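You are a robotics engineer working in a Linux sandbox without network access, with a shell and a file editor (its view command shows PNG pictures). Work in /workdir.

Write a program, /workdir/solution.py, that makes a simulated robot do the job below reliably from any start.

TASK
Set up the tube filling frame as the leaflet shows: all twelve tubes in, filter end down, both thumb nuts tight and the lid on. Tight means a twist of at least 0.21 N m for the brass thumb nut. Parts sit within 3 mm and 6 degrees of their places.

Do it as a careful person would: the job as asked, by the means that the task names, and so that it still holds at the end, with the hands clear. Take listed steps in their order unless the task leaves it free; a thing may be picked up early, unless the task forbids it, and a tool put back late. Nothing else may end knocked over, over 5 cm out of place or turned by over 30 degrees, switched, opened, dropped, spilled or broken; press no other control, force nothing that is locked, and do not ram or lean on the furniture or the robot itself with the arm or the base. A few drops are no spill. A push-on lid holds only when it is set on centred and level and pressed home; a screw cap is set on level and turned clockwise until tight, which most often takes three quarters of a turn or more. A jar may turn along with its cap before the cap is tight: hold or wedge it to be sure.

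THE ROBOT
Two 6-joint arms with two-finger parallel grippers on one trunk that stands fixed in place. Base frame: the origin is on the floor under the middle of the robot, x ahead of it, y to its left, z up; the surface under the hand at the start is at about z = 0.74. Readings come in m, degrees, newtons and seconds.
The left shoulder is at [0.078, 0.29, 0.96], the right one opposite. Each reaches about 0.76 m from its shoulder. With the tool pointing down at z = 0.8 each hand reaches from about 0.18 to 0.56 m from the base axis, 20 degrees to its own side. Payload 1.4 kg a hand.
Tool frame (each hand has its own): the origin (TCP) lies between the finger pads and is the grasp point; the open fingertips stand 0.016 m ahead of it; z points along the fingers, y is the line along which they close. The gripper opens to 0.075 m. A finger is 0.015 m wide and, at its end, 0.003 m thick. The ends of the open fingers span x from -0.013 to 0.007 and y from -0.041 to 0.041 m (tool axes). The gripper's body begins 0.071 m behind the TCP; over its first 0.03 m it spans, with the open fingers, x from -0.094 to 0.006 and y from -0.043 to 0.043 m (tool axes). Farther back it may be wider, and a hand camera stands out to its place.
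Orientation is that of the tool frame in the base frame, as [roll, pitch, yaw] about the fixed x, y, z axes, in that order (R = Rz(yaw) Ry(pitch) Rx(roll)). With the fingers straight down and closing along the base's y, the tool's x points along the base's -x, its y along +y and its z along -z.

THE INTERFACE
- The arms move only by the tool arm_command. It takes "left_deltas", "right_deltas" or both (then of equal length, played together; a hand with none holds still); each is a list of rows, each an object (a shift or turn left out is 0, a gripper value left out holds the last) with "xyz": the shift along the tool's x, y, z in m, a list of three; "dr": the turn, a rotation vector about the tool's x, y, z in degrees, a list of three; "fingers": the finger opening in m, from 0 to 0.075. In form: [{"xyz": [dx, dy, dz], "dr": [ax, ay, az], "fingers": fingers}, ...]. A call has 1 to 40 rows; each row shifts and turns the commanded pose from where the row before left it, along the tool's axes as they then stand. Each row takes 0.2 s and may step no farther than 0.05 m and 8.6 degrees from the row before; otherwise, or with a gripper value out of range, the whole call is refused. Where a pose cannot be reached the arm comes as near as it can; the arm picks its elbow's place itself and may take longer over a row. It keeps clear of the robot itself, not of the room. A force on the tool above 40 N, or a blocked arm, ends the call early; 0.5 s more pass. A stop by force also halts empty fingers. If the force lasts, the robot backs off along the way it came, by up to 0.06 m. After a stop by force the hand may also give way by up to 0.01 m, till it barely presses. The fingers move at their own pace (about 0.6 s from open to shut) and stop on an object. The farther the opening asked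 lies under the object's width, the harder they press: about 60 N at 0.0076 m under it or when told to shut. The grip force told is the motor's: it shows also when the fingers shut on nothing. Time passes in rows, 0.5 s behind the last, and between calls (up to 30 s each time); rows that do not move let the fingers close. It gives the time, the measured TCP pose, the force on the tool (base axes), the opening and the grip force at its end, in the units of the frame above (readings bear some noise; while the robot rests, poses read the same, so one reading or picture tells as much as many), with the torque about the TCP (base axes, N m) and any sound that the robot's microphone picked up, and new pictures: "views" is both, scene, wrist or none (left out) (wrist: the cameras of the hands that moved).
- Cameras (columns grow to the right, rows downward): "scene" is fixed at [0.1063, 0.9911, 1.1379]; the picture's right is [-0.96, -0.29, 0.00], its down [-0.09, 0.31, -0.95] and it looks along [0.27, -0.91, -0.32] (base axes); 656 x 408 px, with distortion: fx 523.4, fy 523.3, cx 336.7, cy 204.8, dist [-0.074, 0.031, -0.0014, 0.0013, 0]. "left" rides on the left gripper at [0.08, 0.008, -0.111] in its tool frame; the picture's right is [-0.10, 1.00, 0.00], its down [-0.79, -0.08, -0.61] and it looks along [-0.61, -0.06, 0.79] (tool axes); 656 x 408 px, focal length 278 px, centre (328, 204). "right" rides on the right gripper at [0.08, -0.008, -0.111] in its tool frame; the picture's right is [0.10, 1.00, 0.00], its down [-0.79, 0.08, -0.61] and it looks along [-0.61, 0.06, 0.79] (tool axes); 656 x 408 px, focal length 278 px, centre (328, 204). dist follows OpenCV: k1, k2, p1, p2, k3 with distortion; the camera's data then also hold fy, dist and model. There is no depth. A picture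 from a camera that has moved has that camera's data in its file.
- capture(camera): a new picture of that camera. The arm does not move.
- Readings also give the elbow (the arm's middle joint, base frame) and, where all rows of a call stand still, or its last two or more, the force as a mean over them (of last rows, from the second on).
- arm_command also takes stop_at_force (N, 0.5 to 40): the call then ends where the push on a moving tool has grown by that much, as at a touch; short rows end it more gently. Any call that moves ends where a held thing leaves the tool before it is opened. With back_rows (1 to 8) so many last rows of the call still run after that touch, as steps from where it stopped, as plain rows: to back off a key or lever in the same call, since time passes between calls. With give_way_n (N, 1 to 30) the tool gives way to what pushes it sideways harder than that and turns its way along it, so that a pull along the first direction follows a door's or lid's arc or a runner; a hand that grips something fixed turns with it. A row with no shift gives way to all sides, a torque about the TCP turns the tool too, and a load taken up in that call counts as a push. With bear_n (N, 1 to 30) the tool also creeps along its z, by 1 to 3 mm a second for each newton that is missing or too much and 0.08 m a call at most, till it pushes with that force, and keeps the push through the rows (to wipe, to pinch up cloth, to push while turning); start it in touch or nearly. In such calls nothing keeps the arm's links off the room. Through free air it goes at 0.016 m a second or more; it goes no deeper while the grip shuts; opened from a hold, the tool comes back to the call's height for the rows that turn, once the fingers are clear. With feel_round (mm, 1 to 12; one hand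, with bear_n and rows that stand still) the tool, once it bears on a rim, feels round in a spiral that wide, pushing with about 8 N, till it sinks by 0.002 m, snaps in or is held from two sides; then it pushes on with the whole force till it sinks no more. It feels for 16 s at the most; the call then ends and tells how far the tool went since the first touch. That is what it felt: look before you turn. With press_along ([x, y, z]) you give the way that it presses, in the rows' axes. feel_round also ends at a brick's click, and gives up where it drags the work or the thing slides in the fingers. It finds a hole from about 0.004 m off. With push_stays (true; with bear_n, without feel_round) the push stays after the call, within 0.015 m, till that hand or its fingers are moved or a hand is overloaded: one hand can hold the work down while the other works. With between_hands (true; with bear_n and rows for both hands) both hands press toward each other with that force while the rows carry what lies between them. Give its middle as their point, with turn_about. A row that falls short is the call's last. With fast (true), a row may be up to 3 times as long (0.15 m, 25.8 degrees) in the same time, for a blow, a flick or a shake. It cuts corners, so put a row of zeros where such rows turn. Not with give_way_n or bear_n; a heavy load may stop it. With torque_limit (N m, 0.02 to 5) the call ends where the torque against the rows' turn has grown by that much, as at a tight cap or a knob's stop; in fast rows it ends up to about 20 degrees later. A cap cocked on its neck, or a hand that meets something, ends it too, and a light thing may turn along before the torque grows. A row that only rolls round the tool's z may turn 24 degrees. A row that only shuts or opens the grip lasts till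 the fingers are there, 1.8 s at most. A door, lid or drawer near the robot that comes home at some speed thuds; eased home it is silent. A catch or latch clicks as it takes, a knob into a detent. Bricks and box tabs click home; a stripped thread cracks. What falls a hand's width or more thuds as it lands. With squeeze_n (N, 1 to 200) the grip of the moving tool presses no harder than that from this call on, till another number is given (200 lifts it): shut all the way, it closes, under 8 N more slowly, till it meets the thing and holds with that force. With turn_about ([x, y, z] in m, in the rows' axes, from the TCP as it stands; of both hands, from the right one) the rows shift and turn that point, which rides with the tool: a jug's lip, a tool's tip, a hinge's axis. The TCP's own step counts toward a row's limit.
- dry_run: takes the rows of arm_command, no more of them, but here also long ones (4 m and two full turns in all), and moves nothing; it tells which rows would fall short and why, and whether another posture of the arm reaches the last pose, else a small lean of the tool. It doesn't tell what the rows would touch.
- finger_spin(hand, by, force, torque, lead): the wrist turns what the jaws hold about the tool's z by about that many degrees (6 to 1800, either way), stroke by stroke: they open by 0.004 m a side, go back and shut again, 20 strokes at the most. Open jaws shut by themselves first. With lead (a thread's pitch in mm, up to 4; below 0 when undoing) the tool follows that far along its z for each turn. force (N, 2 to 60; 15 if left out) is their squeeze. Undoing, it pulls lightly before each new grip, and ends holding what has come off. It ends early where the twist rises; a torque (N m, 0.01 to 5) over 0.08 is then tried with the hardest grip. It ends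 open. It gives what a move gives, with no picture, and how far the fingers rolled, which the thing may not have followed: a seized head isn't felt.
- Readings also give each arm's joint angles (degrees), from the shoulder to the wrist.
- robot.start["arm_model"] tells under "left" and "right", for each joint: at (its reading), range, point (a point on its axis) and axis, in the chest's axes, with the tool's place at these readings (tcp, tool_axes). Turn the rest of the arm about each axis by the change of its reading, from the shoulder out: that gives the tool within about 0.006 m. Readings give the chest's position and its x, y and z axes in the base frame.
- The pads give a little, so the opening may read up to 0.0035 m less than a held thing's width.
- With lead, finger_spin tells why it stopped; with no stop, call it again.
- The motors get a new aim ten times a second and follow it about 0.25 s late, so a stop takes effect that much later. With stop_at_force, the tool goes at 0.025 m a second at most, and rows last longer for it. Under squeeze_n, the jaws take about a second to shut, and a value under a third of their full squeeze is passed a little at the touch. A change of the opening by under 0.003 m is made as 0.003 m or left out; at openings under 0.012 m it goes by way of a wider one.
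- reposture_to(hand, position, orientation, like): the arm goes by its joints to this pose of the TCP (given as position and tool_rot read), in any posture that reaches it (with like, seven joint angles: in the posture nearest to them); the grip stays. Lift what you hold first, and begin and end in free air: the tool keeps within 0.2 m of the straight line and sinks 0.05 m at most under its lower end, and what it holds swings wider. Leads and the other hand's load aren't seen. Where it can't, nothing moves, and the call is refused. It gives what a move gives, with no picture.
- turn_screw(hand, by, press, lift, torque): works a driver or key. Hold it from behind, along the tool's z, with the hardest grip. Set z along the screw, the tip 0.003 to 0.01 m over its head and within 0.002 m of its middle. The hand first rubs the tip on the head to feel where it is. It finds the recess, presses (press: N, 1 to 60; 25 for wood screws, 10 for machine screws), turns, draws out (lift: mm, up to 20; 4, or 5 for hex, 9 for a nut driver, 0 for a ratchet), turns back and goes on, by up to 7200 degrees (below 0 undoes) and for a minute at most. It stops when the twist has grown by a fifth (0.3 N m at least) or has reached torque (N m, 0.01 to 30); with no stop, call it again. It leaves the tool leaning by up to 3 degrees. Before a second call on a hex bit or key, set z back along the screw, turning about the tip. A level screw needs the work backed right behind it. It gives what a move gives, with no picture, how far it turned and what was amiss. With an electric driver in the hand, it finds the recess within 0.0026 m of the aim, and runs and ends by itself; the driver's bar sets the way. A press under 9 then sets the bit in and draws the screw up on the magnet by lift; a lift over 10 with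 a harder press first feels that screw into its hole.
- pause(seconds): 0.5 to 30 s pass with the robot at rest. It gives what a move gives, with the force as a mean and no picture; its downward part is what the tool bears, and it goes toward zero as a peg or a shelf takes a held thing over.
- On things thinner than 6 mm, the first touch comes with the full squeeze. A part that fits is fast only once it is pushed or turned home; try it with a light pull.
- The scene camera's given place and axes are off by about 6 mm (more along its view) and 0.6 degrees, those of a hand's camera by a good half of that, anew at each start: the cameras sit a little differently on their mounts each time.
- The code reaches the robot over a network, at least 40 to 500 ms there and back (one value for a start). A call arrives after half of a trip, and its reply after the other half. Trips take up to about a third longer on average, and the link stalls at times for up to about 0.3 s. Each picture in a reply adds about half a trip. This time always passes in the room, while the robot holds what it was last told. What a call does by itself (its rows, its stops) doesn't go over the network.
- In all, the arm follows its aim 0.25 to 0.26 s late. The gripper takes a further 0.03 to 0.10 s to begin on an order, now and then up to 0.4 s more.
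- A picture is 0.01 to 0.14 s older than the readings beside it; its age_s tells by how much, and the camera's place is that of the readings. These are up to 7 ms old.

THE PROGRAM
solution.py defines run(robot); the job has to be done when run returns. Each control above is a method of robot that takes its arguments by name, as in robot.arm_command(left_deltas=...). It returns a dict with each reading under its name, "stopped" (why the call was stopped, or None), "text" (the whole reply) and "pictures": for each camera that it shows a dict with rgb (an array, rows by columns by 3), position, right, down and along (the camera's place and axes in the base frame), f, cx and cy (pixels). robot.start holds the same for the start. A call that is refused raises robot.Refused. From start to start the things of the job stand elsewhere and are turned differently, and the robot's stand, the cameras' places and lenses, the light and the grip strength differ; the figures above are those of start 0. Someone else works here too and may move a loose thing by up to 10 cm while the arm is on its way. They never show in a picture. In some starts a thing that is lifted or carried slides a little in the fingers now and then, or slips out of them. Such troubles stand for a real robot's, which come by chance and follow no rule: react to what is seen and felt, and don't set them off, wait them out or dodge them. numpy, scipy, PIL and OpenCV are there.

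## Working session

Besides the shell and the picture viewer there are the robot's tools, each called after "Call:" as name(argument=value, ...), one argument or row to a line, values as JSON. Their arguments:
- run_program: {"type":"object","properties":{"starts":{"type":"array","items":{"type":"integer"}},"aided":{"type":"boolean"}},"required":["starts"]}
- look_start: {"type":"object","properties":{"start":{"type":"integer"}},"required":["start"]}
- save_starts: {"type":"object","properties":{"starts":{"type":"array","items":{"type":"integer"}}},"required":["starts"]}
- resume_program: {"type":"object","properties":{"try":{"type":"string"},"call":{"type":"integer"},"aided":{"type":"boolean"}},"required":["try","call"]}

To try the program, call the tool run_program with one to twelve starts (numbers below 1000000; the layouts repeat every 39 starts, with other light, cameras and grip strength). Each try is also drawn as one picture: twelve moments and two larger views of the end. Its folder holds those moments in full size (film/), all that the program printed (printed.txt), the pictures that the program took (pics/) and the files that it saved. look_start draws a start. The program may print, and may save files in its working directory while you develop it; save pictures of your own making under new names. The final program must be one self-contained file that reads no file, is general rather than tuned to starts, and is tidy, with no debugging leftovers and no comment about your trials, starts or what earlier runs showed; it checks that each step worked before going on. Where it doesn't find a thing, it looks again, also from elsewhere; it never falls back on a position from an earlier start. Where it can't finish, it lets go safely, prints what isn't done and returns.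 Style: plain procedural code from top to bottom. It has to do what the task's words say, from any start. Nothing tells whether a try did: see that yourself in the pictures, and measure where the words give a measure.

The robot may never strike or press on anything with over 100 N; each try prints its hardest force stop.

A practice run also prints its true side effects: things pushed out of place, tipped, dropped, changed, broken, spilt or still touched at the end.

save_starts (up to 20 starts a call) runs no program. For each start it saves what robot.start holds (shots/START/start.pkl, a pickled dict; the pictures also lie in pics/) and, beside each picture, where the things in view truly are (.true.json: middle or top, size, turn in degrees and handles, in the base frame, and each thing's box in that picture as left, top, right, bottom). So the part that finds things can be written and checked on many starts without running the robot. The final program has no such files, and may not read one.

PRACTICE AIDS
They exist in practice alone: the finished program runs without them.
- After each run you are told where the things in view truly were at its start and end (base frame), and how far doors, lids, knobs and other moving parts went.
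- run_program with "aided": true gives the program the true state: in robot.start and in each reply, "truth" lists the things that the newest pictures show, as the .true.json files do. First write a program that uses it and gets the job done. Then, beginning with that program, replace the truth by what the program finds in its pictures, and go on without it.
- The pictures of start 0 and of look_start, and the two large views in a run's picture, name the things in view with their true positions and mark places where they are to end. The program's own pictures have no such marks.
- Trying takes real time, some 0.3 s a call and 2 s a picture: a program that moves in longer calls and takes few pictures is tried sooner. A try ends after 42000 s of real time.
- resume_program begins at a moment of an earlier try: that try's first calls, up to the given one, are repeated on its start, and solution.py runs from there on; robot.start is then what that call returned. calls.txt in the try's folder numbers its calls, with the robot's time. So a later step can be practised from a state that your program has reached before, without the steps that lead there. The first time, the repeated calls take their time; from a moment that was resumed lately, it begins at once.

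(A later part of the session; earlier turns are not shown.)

```bash
cd /workdir; cat src/e_plan.py src/f_watch.py
```

```text
# ---------------------------------------------------------------- grasps and seats

IMPOSSIBLE = 20
WIDTH = {"base": 8, "pad": 56, "block": 56, "tray": 56, "tube": 8, "sleeve": 22, "nut": 28.5, "lid": 20}
OPENING = {"base": 32, "pad": 75, "block": 75, "tray": 75, "tube": 22, "sleeve": 40, "nut": 46, "lid": 40}
# what a part rests on in the frame, at which places and height, and how far it goes down to get there
SEATS = {
    "pad": ("base", [(0, 0)], 16, POST_TOP - 16),
    "block": ("base", [(0, 0)], 24, POST_TOP - 24),
    "tube": ("block", BLOCK_HOLES, 0, 30),
    "sleeve": ("base", [(x, 0) for x in POSTS], 54, POST_TOP - 54),
    "tray": ("base", [(0, 0)], 125, POST_TOP - 125),
    "nut": ("base", [(x, 0) for x in POSTS], 141, POST_TOP - 141),
    "lid": ("tray", [(0, 0)], 17.5, 6),
}
YAWS = np.arange(0, 360, 15)


def gripping(x, lowest, yaw, tilt, lean=0):
    """A tool pose with the pads about a point on a part's x axis, and the lower fingertip at this height."""
    pose = pointing(0, 0, 0, yaw, tilt, lean)
    tips = apply(pose, corners((-5, -39, 16), (7, 39, 16)))
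    return shift(x - 6 * pose[0, 2], -6 * pose[1, 2], lowest - tips[:, 2].min()) @ pose


def grasp_table(part):
    """The tool's poses on a part as it takes it and as it then holds it, and what each grasp costs."""
    tilts = (-8, 0, 9, 18, 27, 36, 44)
    rows = {
        "tube": [(0, 72, 0, t, 0, abs(t - 16) / 20) for t in (10, 16, 23, 30, 36, 42, 47)],
        "sleeve": [(0, 38, 0, t, 0, abs(t - 20) / 30) for t in (0, 10, 20, 30, 40, 50, 58)],
        "nut": [(0, 15.5, 0, t, 0, abs(t - 10) / 25) for t in (0, 10, 20, 30, 40, 49, 56)],
        "lid": [(0, 12.5, yaw, t, 0, t / 40) for yaw in YAWS[:12] for t in (0, 15, 30, 42, 53)],
        "pad": [(x, 1.5, 0, t, 0, abs(t) / 40 + abs(x) / 70) for x in (2, -30, -58) for t in tilts],
        "block": [(x, 6 - abs(lean) / 4, 0, t, lean, abs(t) / 40 + abs(x) / 30 + abs(lean) / 8)
                  for x in (2, -25) for t in tilts for lean in (0, -8, 8, -15, 15)],
        "tray": [(x, 2.5, 0, t, lean, abs(t) / 40 + abs(x) / 30 + abs(lean) / 6)
                 for x in (0, -35) for t in tilts for lean in (0, -9, 9)],
    }[part]
    taking = np.array([gripping(*row[:5]) for row in rows])
    return taking, taking @ turn(0, -np.array(rows)[:, 4] * DEG), np.array(rows)[:, 5]


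GRASPS = {part: grasp_table(part) for part in SEATS}


def symmetries(name):
    return turn(2, (YAWS if kind(name) in ("tube", "sleeve", "nut") else np.array([0, 180])) * DEG)


def spun(name, poses, grasps):
    """Tool poses for part poses, by grasp and by the turns that leave the part the same."""
    return poses[..., None, None, :, :] @ (symmetries(name) @ grasps[:, None])


def pose_costs(hand, poses, opening=0, maps=None):
    """What tool poses cost for being near the joints' limits and, where maps are given, near to things."""
    angles = true_joints(hand, poses)
    room = joint_room(hand, angles) / DEG
    costs = np.where(room > 0, 1.5 * ramp(room, 16, 0) ** 2, IMPOSSIBLE - room / 4) + 0.15 * abs(angles[..., 4:]).sum(-1)
    if maps is not None and (room > 0).any():
        touching, near = (crowding(hand, angles[room > 0], hand_points(opening), maps, level) for level in (0, 1))
        costs[room > 0] += IMPOSSIBLE * (touching > 0) + np.minimum(near / 60, 2)
    return costs


def table_costs(hand, name, poses, grasps, maps=None):
    """The cost of taking a part from, or setting it on, these poses; by pose, grasp and turn."""
    tools = spun(name, poses, grasps)
    lifted = shift(0, 0, 30 if kind(name) == "tube" else 15) @ tools
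    return np.maximum(pose_costs(hand, tools, OPENING[kind(name)], maps), pose_costs(hand, lifted))


def seat_costs(hand, name, seats, grasps, maps=None):
    """The cost of seating a part, by seat, grasp and turn, and how far above its seat it has to be let go."""
    tools, depth = spun(name, seats, grasps), SEATS[kind(name)][3]
    drops = np.arange(0, 61, 6) if name in ("pad", "block") and maps is not None else np.array([8 * (name in TUBES)])
    costs = np.array([pose_costs(hand, shift(0, 0, drop) @ tools, OPENING[kind(name)], maps) + drop / 25
                      for drop in drops])
    return costs.min(0) + pose_costs(hand, shift(0, 0, depth + 10) @ tools), drops[costs.argmin(0)]


def free_seats(name):
    """The places in the frame that are still open to a part. For a tube, those farthest from the hand come first."""
    support, places, height, _ = SEATS[kind(name)]
    taken = [S["pose"][other][:2, 3] for other in children(support) if kind(other) == kind(name) and other != name]
    seats = np.array([shift(x, y, height) for x, y in places if all(length(spot - (x, y)) > 10 for spot in taken)])
    if kind(name) == "tube":
        distances = length((where(support) @ seats)[:, :3, 3] - SHOULDER[nearer_hand("rack")][:3, 3])
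        return seats[[distances.argmax()]]
    return seats


def seat_poses(name):
    """The free seats in the room, also where the part below isn't in the frame yet."""
    support = SEATS[kind(name)][0]
    if support == "base" or seated(support):
        return where(support) @ free_seats(name)
    return where("base") @ shift(0, 0, SEATS[support][2]) @ free_seats(name)


def seated(name):
    return S["parent"].get(name) == SEATS[kind(name)][0]


def nearer_hand(name):
    return "left" if where(name)[1, 3] > 0 else "right"


def best(costs):
    return np.unravel_index(costs.argmin(), costs.shape)


def pick_costs(name, maps):
    taking, _, costs = GRASPS[kind(name)]
    return {hand: table_costs(hand, name, where(name), taking, maps) + costs[:, None] for hand in SIDE}


def grasp_poses(name, grasp, spin):
    """The tool's pose on a part as it takes it and as it then holds it."""
    return [symmetries(name)[spin] @ poses[grasp] for poses in GRASPS[kind(name)][:2]]


def holds_on(name):
    """The tool's pose on a held part as it is and as it was meant to be, and whether these are nearly the same."""
    holds = np.array([inverse(S["pose"][name]), S["hold"][name]])
    return holds, (abs(to_step(inverse(holds[1]) @ holds[0])) < spread(6, 7)).all()


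def direct_plan(name):
    """The cheapest way to take a part straight to its seat: cost, hand and grasp."""
    maps, holding, plans = obstacles(), GRASPS[kind(name)][1], []
    for hand, picks in pick_costs(name, maps).items():
        costs = picks + seat_costs(hand, name, seat_poses(name), holding, maps)[0].min((0, 2))[:, None]
        plans.append((costs.min(), hand, grasp_poses(name, *best(costs))))
    return min(plans, key=lambda plan: plan[0])


def onward_costs(name):
    """For each hand and grasp, the cost of seating a part that has been taken."""
    _, holding, costs = GRASPS[kind(name)]
    maps = obstacles([name])
    return {hand: costs + seat_costs(hand, name, seat_poses(name), holding, maps)[0].min((0, 2)) for hand in SIDE}


def outline_points(name):
    _, _, _, _, half_x, half_y, _, _ = SOLIDS[kind(name)][0]
    return lattice((-half_x, -half_y, 0), (half_x, half_y, 0), 18)


def stage_plan(name, holds, onward, keep_clear=None):
    """The best spot on the table to set a part on: cost, hand, number of the hold, and the part's pose there.

    For each hand, holds gives the tool's poses on the held part and their costs.
    """
    taking, maps = GRASPS[kind(name)][0], obstacles([name])
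    blocked = (part_heights(standing([name])) > 0) | (S["ground"] > 0)
    room = distance_from(blocked if keep_clear is None else blocked | keep_clear)
    yaws = np.arange(0, np.pi, np.pi / 18) if len(symmetries(name)) == 2 else np.zeros(1)
    spots = flat(*np.meshgrid(np.arange(200, 720, 18), np.arange(-600, 720, 24), yaws)).reshape(-1, 4, 4)
    index = cells(apply(spots, outline_points(name)))
    gaps, inland = room[index].min(1), S["inland"][index].min(1)
    extra = 2 * ramp(gaps, 65, 15) ** 2 + 2 * ramp(inland, 30, -10) ** 2 + length(spots[:, :2, 3] - where(name)[:2, 3]) / 600
    spots, extra = (each[(gaps > 16) & (inland > (-10 if len(yaws) > 1 else 12))] for each in (spots, extra))

    def rate(chosen, maps):
        sets = [(hand, table_costs(hand, name, spots[chosen], poses, maps) + costs[:, None])
                for hand, (poses, costs) in holds.items() if len(poses)]
        takes = [(table_costs(hand, name, spots[chosen], taking[costs <= costs.min() + 4], maps).min(2)
                  + costs[costs <= costs.min() + 4]).min(1) for hand, costs in onward.items()]
        return sets, extra[chosen] + np.min([costs.min((1, 2)) for _, costs in sets], 0) + 0.5 * np.min(takes, 0)

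    plans = [(np.inf, None, None, None)]
    if not len(spots) or not any(len(poses) for poses, _ in holds.values()):
        return plans[0]
    totals = rate(np.arange(len(spots)), None)[1]
    for spot in np.argsort(totals)[:150]:
        if totals[spot] + 0.5 > min(plan[0] for plan in plans):
            break
        sets, total = rate([spot], maps)
        hand, costs = min(sets, key=lambda each: each[1].min())
        if costs.min() < IMPOSSIBLE:
            _, hold, spin = best(costs)
            plans.append((total[0], hand, hold, spots[spot] @ symmetries(name)[spin]))
    return min(plans, key=lambda plan: plan[0])


def relay_plan(name, onward, keep_clear=None):
    """The cheapest way to move a part to a better spot: cost, hand and grasp."""
    holding, picks = GRASPS[kind(name)][1], pick_costs(name, obstacles())
    usable = {hand: np.argsort(costs.min(1))[:min(8, (costs.min(1) < IMPOSSIBLE).sum())] for hand, costs in picks.items()}
    holds = {hand: (holding[grasps], picks[hand].min(1)[grasps]) for hand, grasps in usable.items()}
    cost, hand, hold, _ = stage_plan(name, holds, onward, keep_clear)
    if hand is None:
        return cost, None, None
    grasp = usable[hand][hold]
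    return cost, hand, grasp_poses(name, grasp, picks[hand][grasp].argmin())


# ---------------------------------------------------------------- towing

# the height of a post's top, or of the mouth of a post hole
TOW_HEIGHT = {"base": POST_TOP, "pad": 8, "block": 30, "tray": 9}
TOW_STEP = 12


def station_costs(poses):
    """How well the frame could be put together with the base at these poses."""
    def least(hand, x, z, tools, costs):
        return (pose_costs(hand, (poses @ shift(x, 0, z))[:, None] @ np.array(tools)) + costs).min(1)

    def either(name, *arguments):
        return np.min([least(hand, *arguments) + 3 * (hand != nearer_hand(name)) for hand in SIDE], 0)

    tilts, height = np.repeat([0, 10, 20, 27], 2), POST_TOP + 32
    along = [pointing(0, 0, 0, yaw, tilt) for yaw, tilt in zip([0, 180] * 4, tilts)]
    slants = np.repeat([8, 24, 42], 12)
    round_about = [pointing(0, 0, 0, yaw, tilt) for yaw, tilt in zip(np.tile(YAWS[::2], 3), slants)]
    costs = 2 * either("pad", 0, height, along, np.minimum(tilts, 8) / 8 + tilts / 40)
    costs += either("tray", 0, height, along, tilts / 40)
    for x in POSTS:
        costs += np.min([least(hand, x, height + 10, round_about, (slants / 30) ** 2) for hand in SIDE], 0)
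        costs += least(nearer_hand("rack"), 0.7 * x, 160, round_about, abs(slants - 26) / 15)
    inland = S["inland"][cells(apply(poses, outline_points("base")))].min(1)
    gaps = distance_from(part_heights(["rack"]) > 0)[cells(apply(poses, outline_points("base")))].min(1)
    return costs + 3 * ramp(inland, 20, -25) ** 2 + 4 * ramp(gaps, 70, 10) ** 2


def tow_poses(name):
    """Tool poses for towing, about the point towed, and their costs."""
    if name == "base":
        rows = [(-54 / np.cos(tilt * DEG), yaw, tilt) for yaw in YAWS for tilt in (12, 24, 35, 45, 55)]
        return np.array([pointing(0, 0, *row) for row in rows]), abs(np.array(rows)[:, 2] - 30) / 30
    rows = [(yaw, tilt, lean) for yaw in YAWS for tilt in (24, 34, 45) for lean in (0, -25, 25, -45, 45)]
    costs = abs(np.array(rows)[:, 1] - 36) / 30 + abs(np.array(rows)[:, 2]) / 20
    return np.array([pointing(0, 0, 0, *row) for row in rows]) @ shift(-7, 0, -16), costs


def tow_hold(name, start, end, maps):
    """The best way to hold a part while a point of it is towed: cost, hand, and the tool's pose at the start."""
    poses, costs = tow_poses(name)
    points = np.linspace(start, end, 2 + int(length(end - start) / 45))
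    costs = costs + 1.2 * (1 + poses[:, :2, 2] @ unit(end - start) / length(poses[:, :2, 2]))
    tools, plans = shift(*points.T, TOW_HEIGHT[name])[:, None] @ poses, [(np.inf, None, None)]
    for hand in SIDE:
        rough = costs + pose_costs(hand, tools).max(0)
        chosen = np.argsort(rough)[:min(40, (rough < IMPOSSIBLE).sum())]
        if len(chosen):
            fine = costs[chosen] + pose_costs(hand, tools[:, chosen], OPENING["base"] * (name == "base"), maps).max(0)
            plans.append((fine.min(), hand, tools[0, chosen[fine.argmin()]]))
    return min(plans, key=lambda plan: plan[0])


def tow_step(name, states, posts, ways):
    """Where parts (x, y, yaw) get to as the point at a post is towed a step. The base rides on its far end."""
    axes = np.c_[np.cos(states[:, 2]), np.sin(states[:, 2])]
    trail = 215 if name == "base" else 155
    yaws = states[:, 2] + np.sign(posts) * (axes[:, 0] * ways[:, 1] - axes[:, 1] * ways[:, 0]) * TOW_STEP / trail
    points = states[:, :2] + posts[:, None] * axes + TOW_STEP * ways
    return np.c_[points - posts[:, None] * np.c_[np.cos(yaws), np.sin(yaws)], yaws]


def tow_plan(name, goal_costs, proven):
    """Up to four tows that bring a part to a good pose, and the loose parts that are in their way.

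    A tow is its post, its way, and the part's states along it. A plan counts once its last pose is proven.
    """
    maps = obstacles()
    loose = [other for other in children(None) if other not in (name, "rack", "base")
             and min(costs.min() for costs in pick_costs(other, maps).values()) < IMPOSSIBLE]
    room = distance_from((part_heights(standing(loose + family(name))) > 0) | (S["ground"] > 0))
    owners = sum((distance_from(part_heights([other]) > 0) < (38 if name == "base" else 20)) << i
                 for i, other in enumerate(loose)) + np.zeros(GRID_SHAPE, int)
    tolls = np.array([sum(1.5 + (other in LONG_PARTS) for i, other in enumerate(loose) if hit >> i & 1)
                      for hit in range(1 << len(loose))])
    outline, pose = outline_points(name), where(name)
    needed = min(18, room[cells(apply(pose, outline))].min() - 1)
    beam = [(0.0, np.r_[pose[:2, 3], heading(pose)], 0, [])]
    plans = [(goal_costs(pose[None])[0], 0, [])]
    for _ in range(4):
        origins, posts, angles = (each.ravel() for each in np.meshgrid(range(len(beam)), POSTS, YAWS * DEG))
        ways, hits = np.c_[np.cos(angles), np.sin(angles)], np.array([each[2] for each in beam])[origins]
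        paths, alive, ends = [np.array([each[1] for each in beam])[origins]], np.ones(len(origins), bool), []
        reached, least_inland = np.ones((2, len(origins)), bool), -np.inf
        for step in range(22):
            poses = flat(*paths[-1].T)
            points, index = (poses @ shift(posts))[:, :2, 3], cells(apply(poses, outline))
            for i, hand in enumerate(SIDE):
                away = points - SHOULDER[hand][:2, 3]
                reached[i] &= (length(away) < 715) & (length(away) > 240) & ((unit(away) * ways).sum(1) < 0.4)
            pulled = ((points - poses[:, :2, 3]) * ways).sum(1) > -45
            inland = S["inland"][index].min(1)
            alive &= reached.any(0) & pulled & (room[index].min(1) > needed) & (inland > least_inland)
            least_inland = np.maximum(least_inland, np.minimum(-12, inland - 3))
            hits = hits | np.bitwise_or.reduce(owners[index], 1) * (step > 1)
            ends += [(i, step, hits[i]) for i in np.flatnonzero(alive) if step > 1 and step % 2 == 0]
            paths.append(tow_step(name, paths[-1], posts, ways))
        if not ends:
            break
        paths, (tows, steps, hits) = np.array(paths), np.array(ends).T
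        states = paths[steps, tows]
        spent = np.array([each[0] for each in beam])[origins[tows]] + 1 + steps * TOW_STEP / 300
        order = np.argsort(spent + tolls[hits])
        order = order[np.unique((states[order] / (14, 14, 0.13)).round(), axis=0, return_index=True)[1]]
        totals = spent[order] + tolls[hits[order]] + goal_costs(flat(*states[order].T))
        ranked = [(total, i, beam[origins[tows[i]]][3] + [(posts[tows[i]], ways[tows[i]], paths[:steps[i] + 1, tows[i]])])
                  for total, i in sorted(zip(totals, order))]
        plans += [(total, hits[i], moves) for total, i, moves in ranked[:300]]
        varied = np.unique([(states[i] / (45, 45, 0.35)).round() for _, i, _ in ranked], axis=0, return_index=True)[1]
        beam = [(spent[i], states[i], hits[i], moves) for _, i, moves in (ranked[k] for k in sorted(varied)[:45])]
    return first_sound_plan(name, sorted(plans, key=lambda plan: plan[0]), loose, proven)


def tow_ends(post, path):
    return (flat(*path[[0, -1]].T) @ shift(post))[:, :2, 3]


def first_sound_plan(name, plans, loose, proven):
    """Of plans in the order of their cost, the best whose tows a hand can make."""
    spaces, holds, found = {}, {}, (np.inf, [], [])
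    for cost, hit, moves in plans[:400]:
        if cost + 1 > found[0]:
            break
        blockers = [other for i, other in enumerate(loose) if hit >> i & 1]
        if hit not in spaces:
            spaces[hit] = obstacles(family(name) + blockers)
        for post, _, path in moves:
            key = (hit, post, path.tobytes())
            if cost < found[0]:
                holds[key] = holds.get(key) or tow_hold(name, *tow_ends(post, path), spaces[hit])[0]
                cost += holds[key] / 2 if holds[key] < IMPOSSIBLE else np.inf
        if cost < found[0]:
            cost += proven(flat(*moves[-1][2][-1]) if moves else where(name), spaces[hit])
        if cost < found[0]:
            found = (cost, moves, blockers)
    return found[1:]


def fetch_plan(name):
    """Tows that bring a flat part to where a hand can take it."""
    (taking, _, own), onward = GRASPS[kind(name)], onward_costs(name)
    later = {hand: np.minimum(costs, own + 3 + min(each.min() for each in onward.values()))
             for hand, costs in onward.items()}

    def costs(poses, maps=None):
        return np.min([(table_costs(hand, name, poses, taking, maps).min(-1) + later[hand]).min(-1) for hand in SIDE], 0)

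    def proven(pose, maps):
        cost = costs(pose, maps)
        return cost - costs(pose) if cost < IMPOSSIBLE else np.inf

    return tow_plan(name, costs, proven)


def swept(name, moves, margin):
    """The part of the table that a part covers along its tows, with a margin."""
    area = np.zeros(GRID_SHAPE, bool)
    for _, _, path in moves:
        area[cells(apply(flat(*path.T), outline_points(name)))] = True
    return distance_from(area) < margin


# ---------------------------------------------------------------- keeping track of the parts

SURE = 0.6


def rest_poses(name):
    """The ways a part can lie on the table, the proper one first."""
    return [np.eye(4)]


def refit(view, name, deviations, frame=None):
    """Fit a part that may have shifted a little."""
    before = remember()
    loosen(name, deviations, frame)
    if (fit(view, name, 0.66, search=True) or 0) >= 0.66:
        return True
    S.update(before)
    return False


def observe(view):
    """Correct the filter by a picture. Notes which parts it shows in their places, and which it should have shown."""
    for name in children("left") + children("right"):
        loosen(name, spread(0.25, 0.25))
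    shares = fit_all(view)
    if 0 <= max(-1 if share is None else share for share in shares.values()) < SURE:
        view.update(picture(view["hand"]))
        shares = fit_all(view)
    note_camera(view)
    for name, share in shares.items():
        if share is None or share >= SURE:
            continue
        pose = where(name)
        if S["parent"][name] in SIDE:
            pads = tool(S["parent"][name]) @ shift(0, 0, 6)
            shares[name] = refit(view, name, spread(4, 4)) or refit(view, name, spread((2, 14, 2), (6, 1, 6)), pads)
        elif S["parent"][name] is None and length(pose[:3, 3] - view["camera"][:3, 3]) < 520:
            if refit(view, name, on_table(3, 4)) or share < 0.4 and detect([view], name, resting(name), pose[:2, 3], 130):
                shares.update({member: fit(view, member) for member in family(name)})
            elif share < 0.35:
                S["doubted"].add(name)
    view["shown"] = {name for name, share in shares.items() if share is not None and share >= SURE}
    view["hidden"] = {name for name, share in shares.items() if share is None}
    S["doubted"] -= view["shown"]
    return view


def resting(name):
    """How a part on the table lies, without its place and heading."""
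    pose = where(name)
    return min(rest_poses(name), key=lambda rest: length(rest[2, :3] - pose[2, :3]))


def viewpoint(hand, points, owners, across):
    """A free pose from which this hand's camera has these points near and in plain sight, and its cost.

    It looks across a given direction if it can, and stays where it is unless another place is clearly better.
    """
    random, maps, count = S["random"], obstacles(), 1500
    centre, shoulder = points.mean(0), SHOULDER[hand][:3, 3]
    azimuth = np.arctan2(*(centre - shoulder)[1::-1]) / DEG
    poses = pointing(0, 0, 0, azimuth + random.uniform(-85, 85, count), random.uniform(-25, 50, count))
    rays = unit(np.c_[random.uniform((-0.8, -0.55), (0.8, -0.12), (count, 2)), np.ones(count)])
    poses[:, :3, 3] = centre - apply(poses @ S["mount"][hand], (rays * random.uniform(200, 520, (count, 1)))[:, None])[:, 0]
    poses[0] = tool(hand)
    cameras, angles = poses @ S["mount"][hand], true_joints(hand, poses)
    local, sights = apply(inverse(cameras), points), centre - cameras[:, :3, 3]
    right, down = (local[..., :2] / np.maximum(local[..., 2:], 1)).transpose(2, 0, 1)
    framed = (abs(right) < 1.1) & (down > -0.68) & (down < np.minimum(0.7 * abs(right) - 0.1, 0.4))
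    costs = length(sights) / 100 + 8 * (1 - framed.mean(1)) + pose_costs(hand, poses) + 0.3 * length(angles - angles[0])
    if across is None:
        costs += random.uniform(0, 0.7, count) + 3 * (length(poses[:, :3, 3] - poses[0, :3, 3]) < 30)
    else:
        costs += 5 * (unit(sights) @ unit(across)) ** 2 - 0.7 * (np.arange(count) == 0)
    chosen = np.argsort(costs)[:400]
    chosen = chosen[(costs[chosen] < IMPOSSIBLE) & (arm_gap(hand, angles[chosen]) > 75 - 12 * (chosen == 0))]
    chosen = chosen[(crowding(hand, angles[chosen], hand_points(0), maps, 2) == 0) | (chosen == 0)][:40]
    centres, found = balls(OTHER[hand], angles_now(OTHER[hand])), [(np.inf, None)]
    for i in chosen:
        sight = np.linspace(cameras[i, :3, 3], points, 15)[:-2]
        covered = (length(sight[:, :, None] - centres) < 0.8 * BALL_RADII).any((0, 2))
        faces = occluders(cameras[i])
        faces = [each[~np.isin(faces[2] // 10, [PARTS.index(name) for name in owners])] for each in faces]
        covered |= hidden(faces, local[i], np.full(len(points), -1))
        found.append((costs[i] + 8 * covered.mean(), poses[i]))
    return min(found, key=lambda each: each[0])


def look_at(points, owners=(), hands=SIDE, across=None):
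    """Take a picture of some points with the free hand that sees them better."""
    options = [(*viewpoint(hand, points, owners, across), hand) for hand in hands if not children(hand)]
    _, pose, hand = min(options, key=lambda option: option[0])
    if pose is None:
        raise RuntimeError("no place to look from")
    return observe(picture(hand) if np.allclose(pose, tool(hand)) else travel(hand, pose, 0, look=True))


def look_at_part(name, hands=SIDE):
    return look_at(apply(where(name), part_points(name)[::11]), family(name), hands)


def forget(name):
    for member in family(name)[::-1]:
        S["last"][member] = where(member)[:3, 3]
        del S["pose"][member], S["parent"][member]
        S["doubted"].discard(member)


def search(name):
    """Find a part that isn't where it was thought to be: near its last place first, then all over the table."""
    centre, views = S["last"].get(name, np.array([480.0, 50, 0])), []
    for radius in (60, 110, 110, 160, 220, 300, 700, 700, 700, 700, 700, 700):
        spots = GRID[::10, ::10][(S["inland"][::10, ::10] > 0)]
        spots = spots[length(spots[:, :2] - centre[:2]) < max(radius, length(spots[:, :2] - centre[:2]).min() + 60)]
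        middle = spots[S["random"].integers(len(spots))] if radius > 150 else spots.mean(0)
        views = views[-5:] + [look_at(spots[length(spots - middle) < 120])]
        for rest in rest_poses(name):
            if len(views) > 1 and detect(views, name, rest, centre[:2], radius + 60):
                S["doubted"].discard(name)
                return
    raise RuntimeError(f"the {kind(name)} is nowhere to be seen")


def locate(name):
    """Make sure of where a part on the table is."""
    for _ in range(2):
        if name in look_at_part(name)["shown"]:
            return
    if children(name):
        S["last"][name] = where(name)[:3, 3]
    else:
        forget(name)
    search(name)


def clear_doubts():
    for name in PARTS:
        if name not in S["pose"]:
            search(name)
    for name in children(None):
        if name in S["doubted"]:
            locate(name)
```

```bash
cd /workdir; cat src/g_job.py src/h_end.py
```

```text
# ---------------------------------------------------------------- handling

SQUEEZE = {"base": 200, "pad": 200, "block": 200, "tray": 200, "tube": 22, "sleeve": 20, "nut": 20, "lid": 20}


def make_room(hand, poses):
    """Park the other hand if it is near these poses."""
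    angles = true_joints(hand, np.vstack([shift(0, 0, 60) @ np.array(poses), poses]))
    if arm_gap(hand, np.vstack([line(angles_now(hand), angles[0]), angles])).min() < 50:
        park(OTHER[hand])


def approach(hand, name, offset, opening):
    """Go over a pose given on a part, and look. Gives whether the part is still as it was thought to be."""
    expected, root = where(name), S["parent"][name] or name
    make_room(hand, [expected @ offset])
    view = observe(travel(hand, above(hand, expected @ offset, opening), opening, look=True))
    if not view["shown"] & {name, root}:
        locate(root)
        make_room(hand, [expected @ offset])
        travel(hand, above(hand, expected @ offset, opening), opening)
    points = part_points(name)
    return length(apply(where(name), points) - apply(expected, points)).max() < 8


def come_down(hand, goal, within=1.2, heights=(12,)):
    travel(hand, shift(0, 0, heights[0]) @ goal)
    for height, lower in zip(heights, heights[1:] + (0,)):
        settle(hand, shift(0, 0, height) @ goal, within=within)
        slide(hand, shift(0, 0, lower) @ goal, 6, rest=2)
    for _ in range(2):
        if (tool(hand) - goal)[2, 3] > 1.2:
            creep(hand, (0, 0, 0), (goal - tool(hand))[:3, 3] * (0.5, 0.5, 1))


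def grip(hand, name, firmly=False):
    """Shut the fingers, and check by their opening that the part is between them."""
    set_fingers(hand, 0, 6, squeeze_n=200 if firmly else SQUEEZE[kind(name)])
    if not -4.5 < S["opening"][hand] - WIDTH[kind(name)] < 3:
        gap = S["opening"][hand]
        set_fingers(hand, OPENING[kind(name)], 4)
        raise RuntimeError(f"the fingers met {gap:.0f} mm instead of the {kind(name)}")


def pick(hand, name, grasp):
    """Take a part and lift it clear. Gives whether it was still there to be taken."""
    taking, holding = grasp
    if not approach(hand, name, taking, OPENING[kind(name)]):
        return False
    come_down(hand, where(name) @ taking, heights=(30, 8) if kind(name) in ("tube", "sleeve") else (14,))
    grip(hand, name)
    held = inverse(holding) @ taking @ inverse(tool(hand)) @ where(name)
    held[1, 3] -= (held @ holding)[1, 3]
    lean = abs(np.arcsin(taking[2, 1])) / DEG
    set_pose(name, hand, tool(hand) @ held, spread((1 + lean / 4, 1, 1 + lean / 4), (1, 0.7, 1 + lean / 4)), tool(hand))
    S["hold"][name] = holding
    slide(hand, shift(0, 0, 30 if kind(name) == "tube" else 15) @ tool(hand), 8, afresh=MASS[kind(name)] > 0.1)
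    check_hold(hand, name, travel(hand, above(hand, tool(hand), S["opening"][hand]), look=True))
    return True


def check_hold(hand, name, view):
    """Check by the opening and by a picture that a part is in the hand; in doubt, the other hand has a look."""
    if S["opening"][hand] < WIDTH[kind(name)] - 5:
        raise RuntimeError(f"the {kind(name)} has slipped out")
    if name not in observe(view)["shown"] | view["hidden"] and name not in look_at_part(name)["shown"]:
        S["doubted"].add(name)
        raise RuntimeError(f"the {kind(name)} doesn't sit in the hand as it should")
    return view


def let_go(hand, name, parent, pose, deviations):
    """Open the fingers, draw back, and look whether the part is at this pose."""
    set_fingers(hand, OPENING[kind(name)] - 3 * (kind(name) == "tube"), 4)
    set_pose(name, parent, pose, deviations)
    S["doubted"].discard(name)
    view = observe(travel(hand, above(hand, tool(hand), S["opening"][hand]), look=True))
    for _ in range(2):
        if name not in view["shown"]:
            view = look_at_part(name)
    if name not in view["shown"]:
        forget(name)
        raise RuntimeError(f"the {kind(name)} isn't where it was let go")


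def put_on_table(hand, name, onward, keep_clear=None):
    """Set a held part down. One that hangs askew is set down as it was taken, which brings it level."""
    holds, as_meant = holds_on(name)
    costs = np.array([IMPOSSIBLE * (name in S["doubted"]), 1 if as_meant else 6])
    _, _, hold, spot = stage_plan(name, {hand: (holds, costs)}, onward, keep_clear)
    if spot is None:
        raise RuntimeError(f"no room to set the {kind(name)} down")
    make_room(hand, [spot @ holds[hold]])
    view = travel(hand, above(hand, spot @ holds[hold], S["opening"][hand]), look=True)
    if hold and not as_meant:
        set_pose(name, hand, tool(hand) @ inverse(holds[hold]), spread(3, 3))
    else:
        observe(view)
    come_down(hand, shift(0, 0, -1) @ spot @ inverse(S["pose"][name]), 1.5)
    pose = where(name)
    let_go(hand, name, None, flat(pose[0, 3], pose[1, 3], heading(pose)), on_table(2, 2))


def hole_points(name):
    """The points of a part that have to meet a post or a hole."""
    return np.array([(x, 0.0, 0.0) for x in (POSTS if name in LONG_PARTS + ("lid",) else (0,))])


def seat_errors(name, seat):
    """How far a held part's hole points are from its seat: sideways and upward."""
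    misses = apply(where(name), hole_points(name)) - apply(where(SEATS[kind(name)][0]) @ seat, hole_points(name))
    return length(misses[:, :2]).max(), misses[:, 2].max()


def line_up(hand, name, seat, height, nudge):
    """Bring a held part over its seat, by pictures of both hands."""
    for attempt in range(5):
        goal = shift(*nudge, height) @ where(SEATS[kind(name)][0]) @ seat @ inverse(S["pose"][name])
        if settle(hand, goal, S["pose"][name][:3, 3], 0.7, 0.5 if len(hole_points(name)) > 1 else 1.2) and attempt > 0:
            return
        if attempt < 4:
            check_hold(hand, name, picture(hand))
        if attempt == 0:
            watch_over(hand, name, seat)


def watch_over(hand, name, seat):
    """Look at a held part and its seat with the other hand, across the line of sight of the hand that holds it."""
    support, _, _, depth = SEATS[kind(name)]
    heights = (-75, -35, 0, 20) if name in LONG_PARTS else (-5, 5, 15, 25, 35)
    points = apply(where(support) @ seat, np.vstack([hole_points(name) + (0, 0, depth + z) for z in heights]))
    across = points.mean(0) - (tool(hand) @ S["mount"][hand])[:3, 3]
    view = look_at(points, ("base", support, name), [OTHER[hand]], across)
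    if not view["shown"] & {"base", support}:
        locate("base")
    return view


def thread(hand, name, seat):
    """Start a held part onto its posts or into its hole; where it stands on the edge, lift it and try beside."""
    depth = SEATS[kind(name)][3]
    push = min(depth + 1, 12 if name in LONG_PARTS else 9)
    lead = S["lead"].setdefault((hand, kind(name)), 0.4 * unit((where(name) - SHOULDER[hand])[:2, 3]))
    for attempt in range(12):
        nudge = 0.4 * np.sqrt(max(attempt - 2, 0)) * np.array([np.cos(2.4 * attempt), np.sin(2.4 * attempt)])
        line_up(hand, name, seat, depth + 3.5, nudge + lead)
        sink = seat_errors(name, seat)[1] - depth + push
        view = slide(hand, shift(0, 0, -sink) @ tool(hand), 2.5, rest=2, look=True)
        loosen(name, spread(1.5, 1.5), tool(hand))
        check_hold(hand, name, view)
        watch_over(hand, name, seat)
        sideways, height = seat_errors(name, seat)
        if sideways < 2.5 and height < depth - 0.55 * push:
            lead *= 0.9
            return
        lead[:] = np.clip(lead - 0.3 * (where(name) - where(SEATS[kind(name)][0]) @ seat)[:2, 3].clip(-2, 2), -1.5, 1.5)
        slide(hand, shift(0, 0, depth + 6 - height) @ tool(hand), 4, afresh=True)
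        loosen(name, spread(1, 1), tool(hand))
    raise RuntimeError(f"the {kind(name)} doesn't go onto its place")


def put_in_frame(hand, name):
    """Seat a held part. Gives False if this hold doesn't allow it."""
    support, _, _, depth = SEATS[kind(name)]
    holds, as_meant = holds_on(name)
    costs, drops = seat_costs(hand, name, seat_poses(name), holds[:1 + as_meant], obstacles())
    costs[:, 1:] += 1
    if (costs.min() >= IMPOSSIBLE or name in S["doubted"]) and name not in TUBES:
        return False
    place, _, spin = best(costs)
    seat, drop = free_seats(name)[place] @ symmetries(name)[spin], drops[best(costs)]

    def goal(height):
        return shift(0, 0, height) @ where(support) @ seat @ inverse(S["pose"][name])

    make_room(hand, [goal(0), goal(depth)])
    view = check_hold(hand, name, travel(hand, above(hand, goal(depth + 8), S["opening"][hand]), look=True))
    if not view["shown"] & {"base", support}:
        watch_over(hand, name, seat)
    travel(hand, goal(depth + 8))
    thread(hand, name, seat)
    press = 6 if name == "lid" else 1
    slide(hand, shift(0, 0, drop - press - seat_errors(name, seat)[1]) @ tool(hand), 5, stop_at_force=28)
    let_go(hand, name, support, where(support) @ seat, spread(0.8 if kind(name) == "tube" else 0.3, (0.4, 0.4, 1.5)))
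    return True


def tow(name, post, way, path):
    """Tow a flat part by a fingertip in its post hole, or the base by its post."""
    start, end = tow_ends(post, path)
    _, hand, hold = tow_hold(name, start, end, obstacles(family(name)))
    if hand is None:
        raise RuntimeError(f"no hand can tow the {kind(name)}")
    hold = inverse(where(name)) @ hold
    make_room(hand, [shift(*(end - start)) @ where(name) @ hold])
    if not approach(hand, name, shift(0, 0, 6) @ hold, OPENING["base"] * (name == "base")):
        return
    begin_at = where(name) @ hold
    if name == "base":
        come_down(hand, begin_at)
        grip(hand, name)
    else:
        come_down(hand, shift(*-way, 2) @ begin_at, 0.8, (5,))
        slide(hand, shift(*begin_at[:2, 3] - way - tool(hand)[:2, 3], -9) @ tool(hand), 3)
    try:
        haul(hand, end - start + 3 * way * (name != "base"), name == "base")
    finally:
        gone = (tool(hand) - begin_at)[:2, 3]
        pose = flat(*path[int(np.clip(gone @ way / TOW_STEP + 0.5, 0, len(path) - 1))])
        set_pose(name, None, shift(*start + gone - apply(pose, (post, 0, 0))[:2]) @ pose, on_table(8, 14))
        if name == "base":
            set_fingers(hand, OPENING["base"], 4)
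    if name != "base":
        slide(hand, shift(0, 0, 22) @ tool(hand), 6, afresh=True)
    if name not in observe(travel(hand, above(hand, tool(hand), S["opening"][hand]), look=True))["shown"]:
        locate(name)


def haul(hand, stretch, lifting):
    """Walk the hand over a level stretch, lifting the end of what it grips or else pressing its fingertip in."""
    start, distance, way = tool(hand), length(stretch), unit(stretch)
    bear(hand, np.array((0, 0, 6) if lifting else (*3 * way, -3)))
    if lifting and (tool(hand) - start)[2, 3] < 7:
        bear(hand, np.array((0, 0, 8.5)))
    marks = [-np.inf] * 3 + [0]
    while marks[-1] < distance - 5 and marks[-1] > marks[-4] + 8:
        goal = shift(*min(distance, marks[-1] + 25) * way, 3 if lifting else (tool(hand) - start)[2, 3]) @ start
        slide(hand, goal, 8, rest=0)
        marks.append((tool(hand) - start)[:2, 3] @ way)
    if lifting:
        slide(hand, shift(0, 0, (start - tool(hand))[2, 3]) @ tool(hand), 8, rest=0)
    bear(hand, np.zeros(3))


def tow_or_clear(name, moves, blockers):
    """Take the first step of a plan of tows: set aside what is in its way, else tow."""
    if not blockers:
        return tow(name, *moves[0])
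    other = blockers[0]
    keep_clear = swept(name, moves, 60 if name == "base" else 25)
    onward = onward_costs(other) if name != "base" else {hand: GRASPS[kind(other)][2] for hand in SIDE}
    _, hand, grasp = relay_plan(other, onward, keep_clear)
    if hand is None:
        raise RuntimeError(f"the {kind(other)} can't be set aside")
    if pick(hand, other, grasp):
        put_on_table(hand, other, onward, keep_clear)


def station_base():
    """One step toward having the base where the hands can work on it. Gives whether it is there."""
    moves, blockers = tow_plan("base", station_costs, lambda pose, maps: 0)
    if moves:
        tow_or_clear("base", moves, blockers)
    return not moves


def advance(name):
    """One step toward having a part in the frame. Gives whether it is there."""
    hand = carrier(name)
    if hand:
        if not put_in_frame(hand, name):
            put_on_table(hand, name, onward_costs(name))
        return seated(name)
    cost, hand, grasp = direct_plan(name)
    if cost >= IMPOSSIBLE:
        _, hand, grasp = relay_plan(name, onward_costs(name))
    if hand:
        pick(hand, name, grasp)
    elif name in LONG_PARTS:
        moves, blockers = fetch_plan(name)
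        if not moves:
            raise RuntimeError(f"the {name} is out of reach")
        tow_or_clear(name, moves, blockers)
    else:
        raise RuntimeError(f"the {kind(name)} is out of reach")
    return False


def recover():
    """After a mishap: give up what has left the fingers, and bring both hands into free air."""
    for hand in SIDE:
        for name in children(hand):
            if S["opening"][hand] < WIDTH[kind(name)] - 5 or "left the tool" in (S["reply"]["stopped"] or ""):
                forget(name)
        if not children(hand) and 3 < S["opening"][hand] < 60 and S["reply"][hand + "_finger_force"] > 3:
            set_fingers(hand, S["opening"][hand] + 12, 4)
        travel(hand, above(hand, tool(hand), S["opening"][hand]))


def persist(step, *arguments):
    """Repeat a step till it tells that it is done, recovering from mishaps."""
    mishaps, shaken = 0, False
    for _ in range(24):
        try:
            if shaken:
                shaken = recover()
            clear_doubts()
            if step(*arguments):
                return
        except RuntimeError as mishap:
            print("Trying again:", mishap)
            mishaps, shaken = mishaps + 1, True
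            if mishaps > 4:
                raise
    raise RuntimeError("the work doesn't come to an end")


def next_tube():
    shoulder = SHOULDER[nearer_hand("rack")][:3, 3]
    return min((name for name in TUBES if not seated(name)), key=lambda name: length(where(name)[:3, 3] - shoulder))


# ---------------------------------------------------------------- nuts, lid and the whole job

TRAY_PLATE, PITCH, STROKE_OPENING = 9, 1.25, 39
# torque limits in N m, which include some of the wrist's friction; the lower one is for a grip that slips
TWIST, LEAST_TWIST = 0.36, 0.29


def stroke_plan(name):
    """The longest clockwise turn that a hand can give a nut: its cost, the hand, and the tool's poses about the nut."""
    maps, centre, plans = obstacles([name]), shift(*where(name)[:3, 3]), [(np.inf, None, None)]
    for hand, tilt in itertools.product(SIDE, (0, 8, 16, 25, 35)):
        azimuth = np.arctan2(*(centre - SHOULDER[hand])[1::-1, 3])
        tools = turn(2, azimuth + np.arange(100, -101, -5) * DEG) @ gripping(0, 16.5, 0, tilt)
        good = ((pose_costs(hand, centre @ tools, STROKE_OPENING, maps) < IMPOSSIBLE)
                & (joint_room(hand, true_joints(hand, centre @ tools)) > 3 * DEG))
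        longest = max(np.split(np.arange(len(good)), np.flatnonzero(~good)), key=len)[1:]
        if len(longest) > 6:
            plans.append((30 / len(longest) + tilt / 40, hand, tools[longest]))
    return min(plans, key=lambda plan: plan[0])


def nut_gap(name):
    return (where(name) - where("tray"))[2, 3] - TRAY_PLATE


def stroke(hand, name, tools, firmly, twist=TWIST):
    """Grip a nut and turn it. Gives how far the hand turned, and whether the twist stopped it.

    A light grip slips once the nut is down. A firm one turns slowly, so that the stop comes in time.
    """
    def sweep(some):
        return [np.vstack([angles_now(hand), true_joints(hand, shift(*where(name)[:3, 3]) @ some)])]

    settle(hand, shift(*where(name)[:3, 3]) @ tools[0], within=1.2)
    grip(hand, name, firmly)
    tight, start = False, tool(hand)
    try:
        follow(hand, sweep(tools[1:]), 2.5 if firmly else 40, torque_limit=twist)
    except RuntimeError:
        tight = firmly and "torque" in (S["reply"]["stopped"] or "")
    set_fingers(hand, STROKE_OPENING, 3)
    turned = (heading(start) - heading(tool(hand)) + 0.5) % (2 * np.pi) - 0.5
    S["pose"][name][2, 3] -= np.clip(nut_gap(name), 0, PITCH * max(turned, 0) / (2 * np.pi))
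    loosen(name, spread(0, (0, 0, 0.5)))
    observe(follow(hand, sweep(tools[max(0, int(turned / (5 * DEG)) - 1)::-1]), look=True, rest=2))
    return turned, tight


def tighten(name):
    """Screw a nut down. Gives whether it is tight on the tray."""
    _, hand, tools = stroke_plan(name)
    if hand is None:
        raise RuntimeError("no hand can turn the nut")
    first = shift(*where(name)[:3, 3]) @ tools[0]
    make_room(hand, shift(*where(name)[:3, 3]) @ tools)
    if not approach(hand, name, inverse(where(name)) @ first, STROKE_OPENING):
        return False
    come_down(hand, shift(*where(name)[:3, 3]) @ tools[0])
    left = np.inf
    while left > 0:
        left = min(left, 2 * np.pi * (nut_gap(name) / PITCH + 0.6)) - max(0.5, stroke(hand, name, tools, False)[0])
    stops = 0
    for twist in [TWIST] * (2 + 40 // len(tools)) + [LEAST_TWIST] * 4:
        stops = (stops + 1) * stroke(hand, name, tools, True, twist)[1]
        if stops > 1 and nut_gap(name) < 2:
            travel(hand, above(hand, tool(hand), STROKE_OPENING))
            return True
    raise RuntimeError("the nut doesn't come tight")


def assemble(done):
    """Do the leaflet's steps, and note each one that is done."""
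    if "survey" not in done:
        survey()
        done.append("survey")
    for step in STEPS[len(done):]:
        if step == "base":
            persist(station_base)
        elif step.startswith("tight"):
            persist(tighten, step[6:])
        else:
            persist(advance, next_tube() if kind(step) == "tube" else step)
        done.append(step)


STEPS = ["survey", "base", "pad", "block"] + TUBES + SLEEVES + ["tray"] + NUTS + ["tight " + n for n in NUTS] + ["lid"]


def run(robot):
    begin(robot)
    done = []
    try:
        assemble(done)
    except RuntimeError as mishap:
        print("Giving up:", mishap, "- not done:", ", ".join(STEPS[len(done):]))
    for hand in SIDE:
        park(hand)
```

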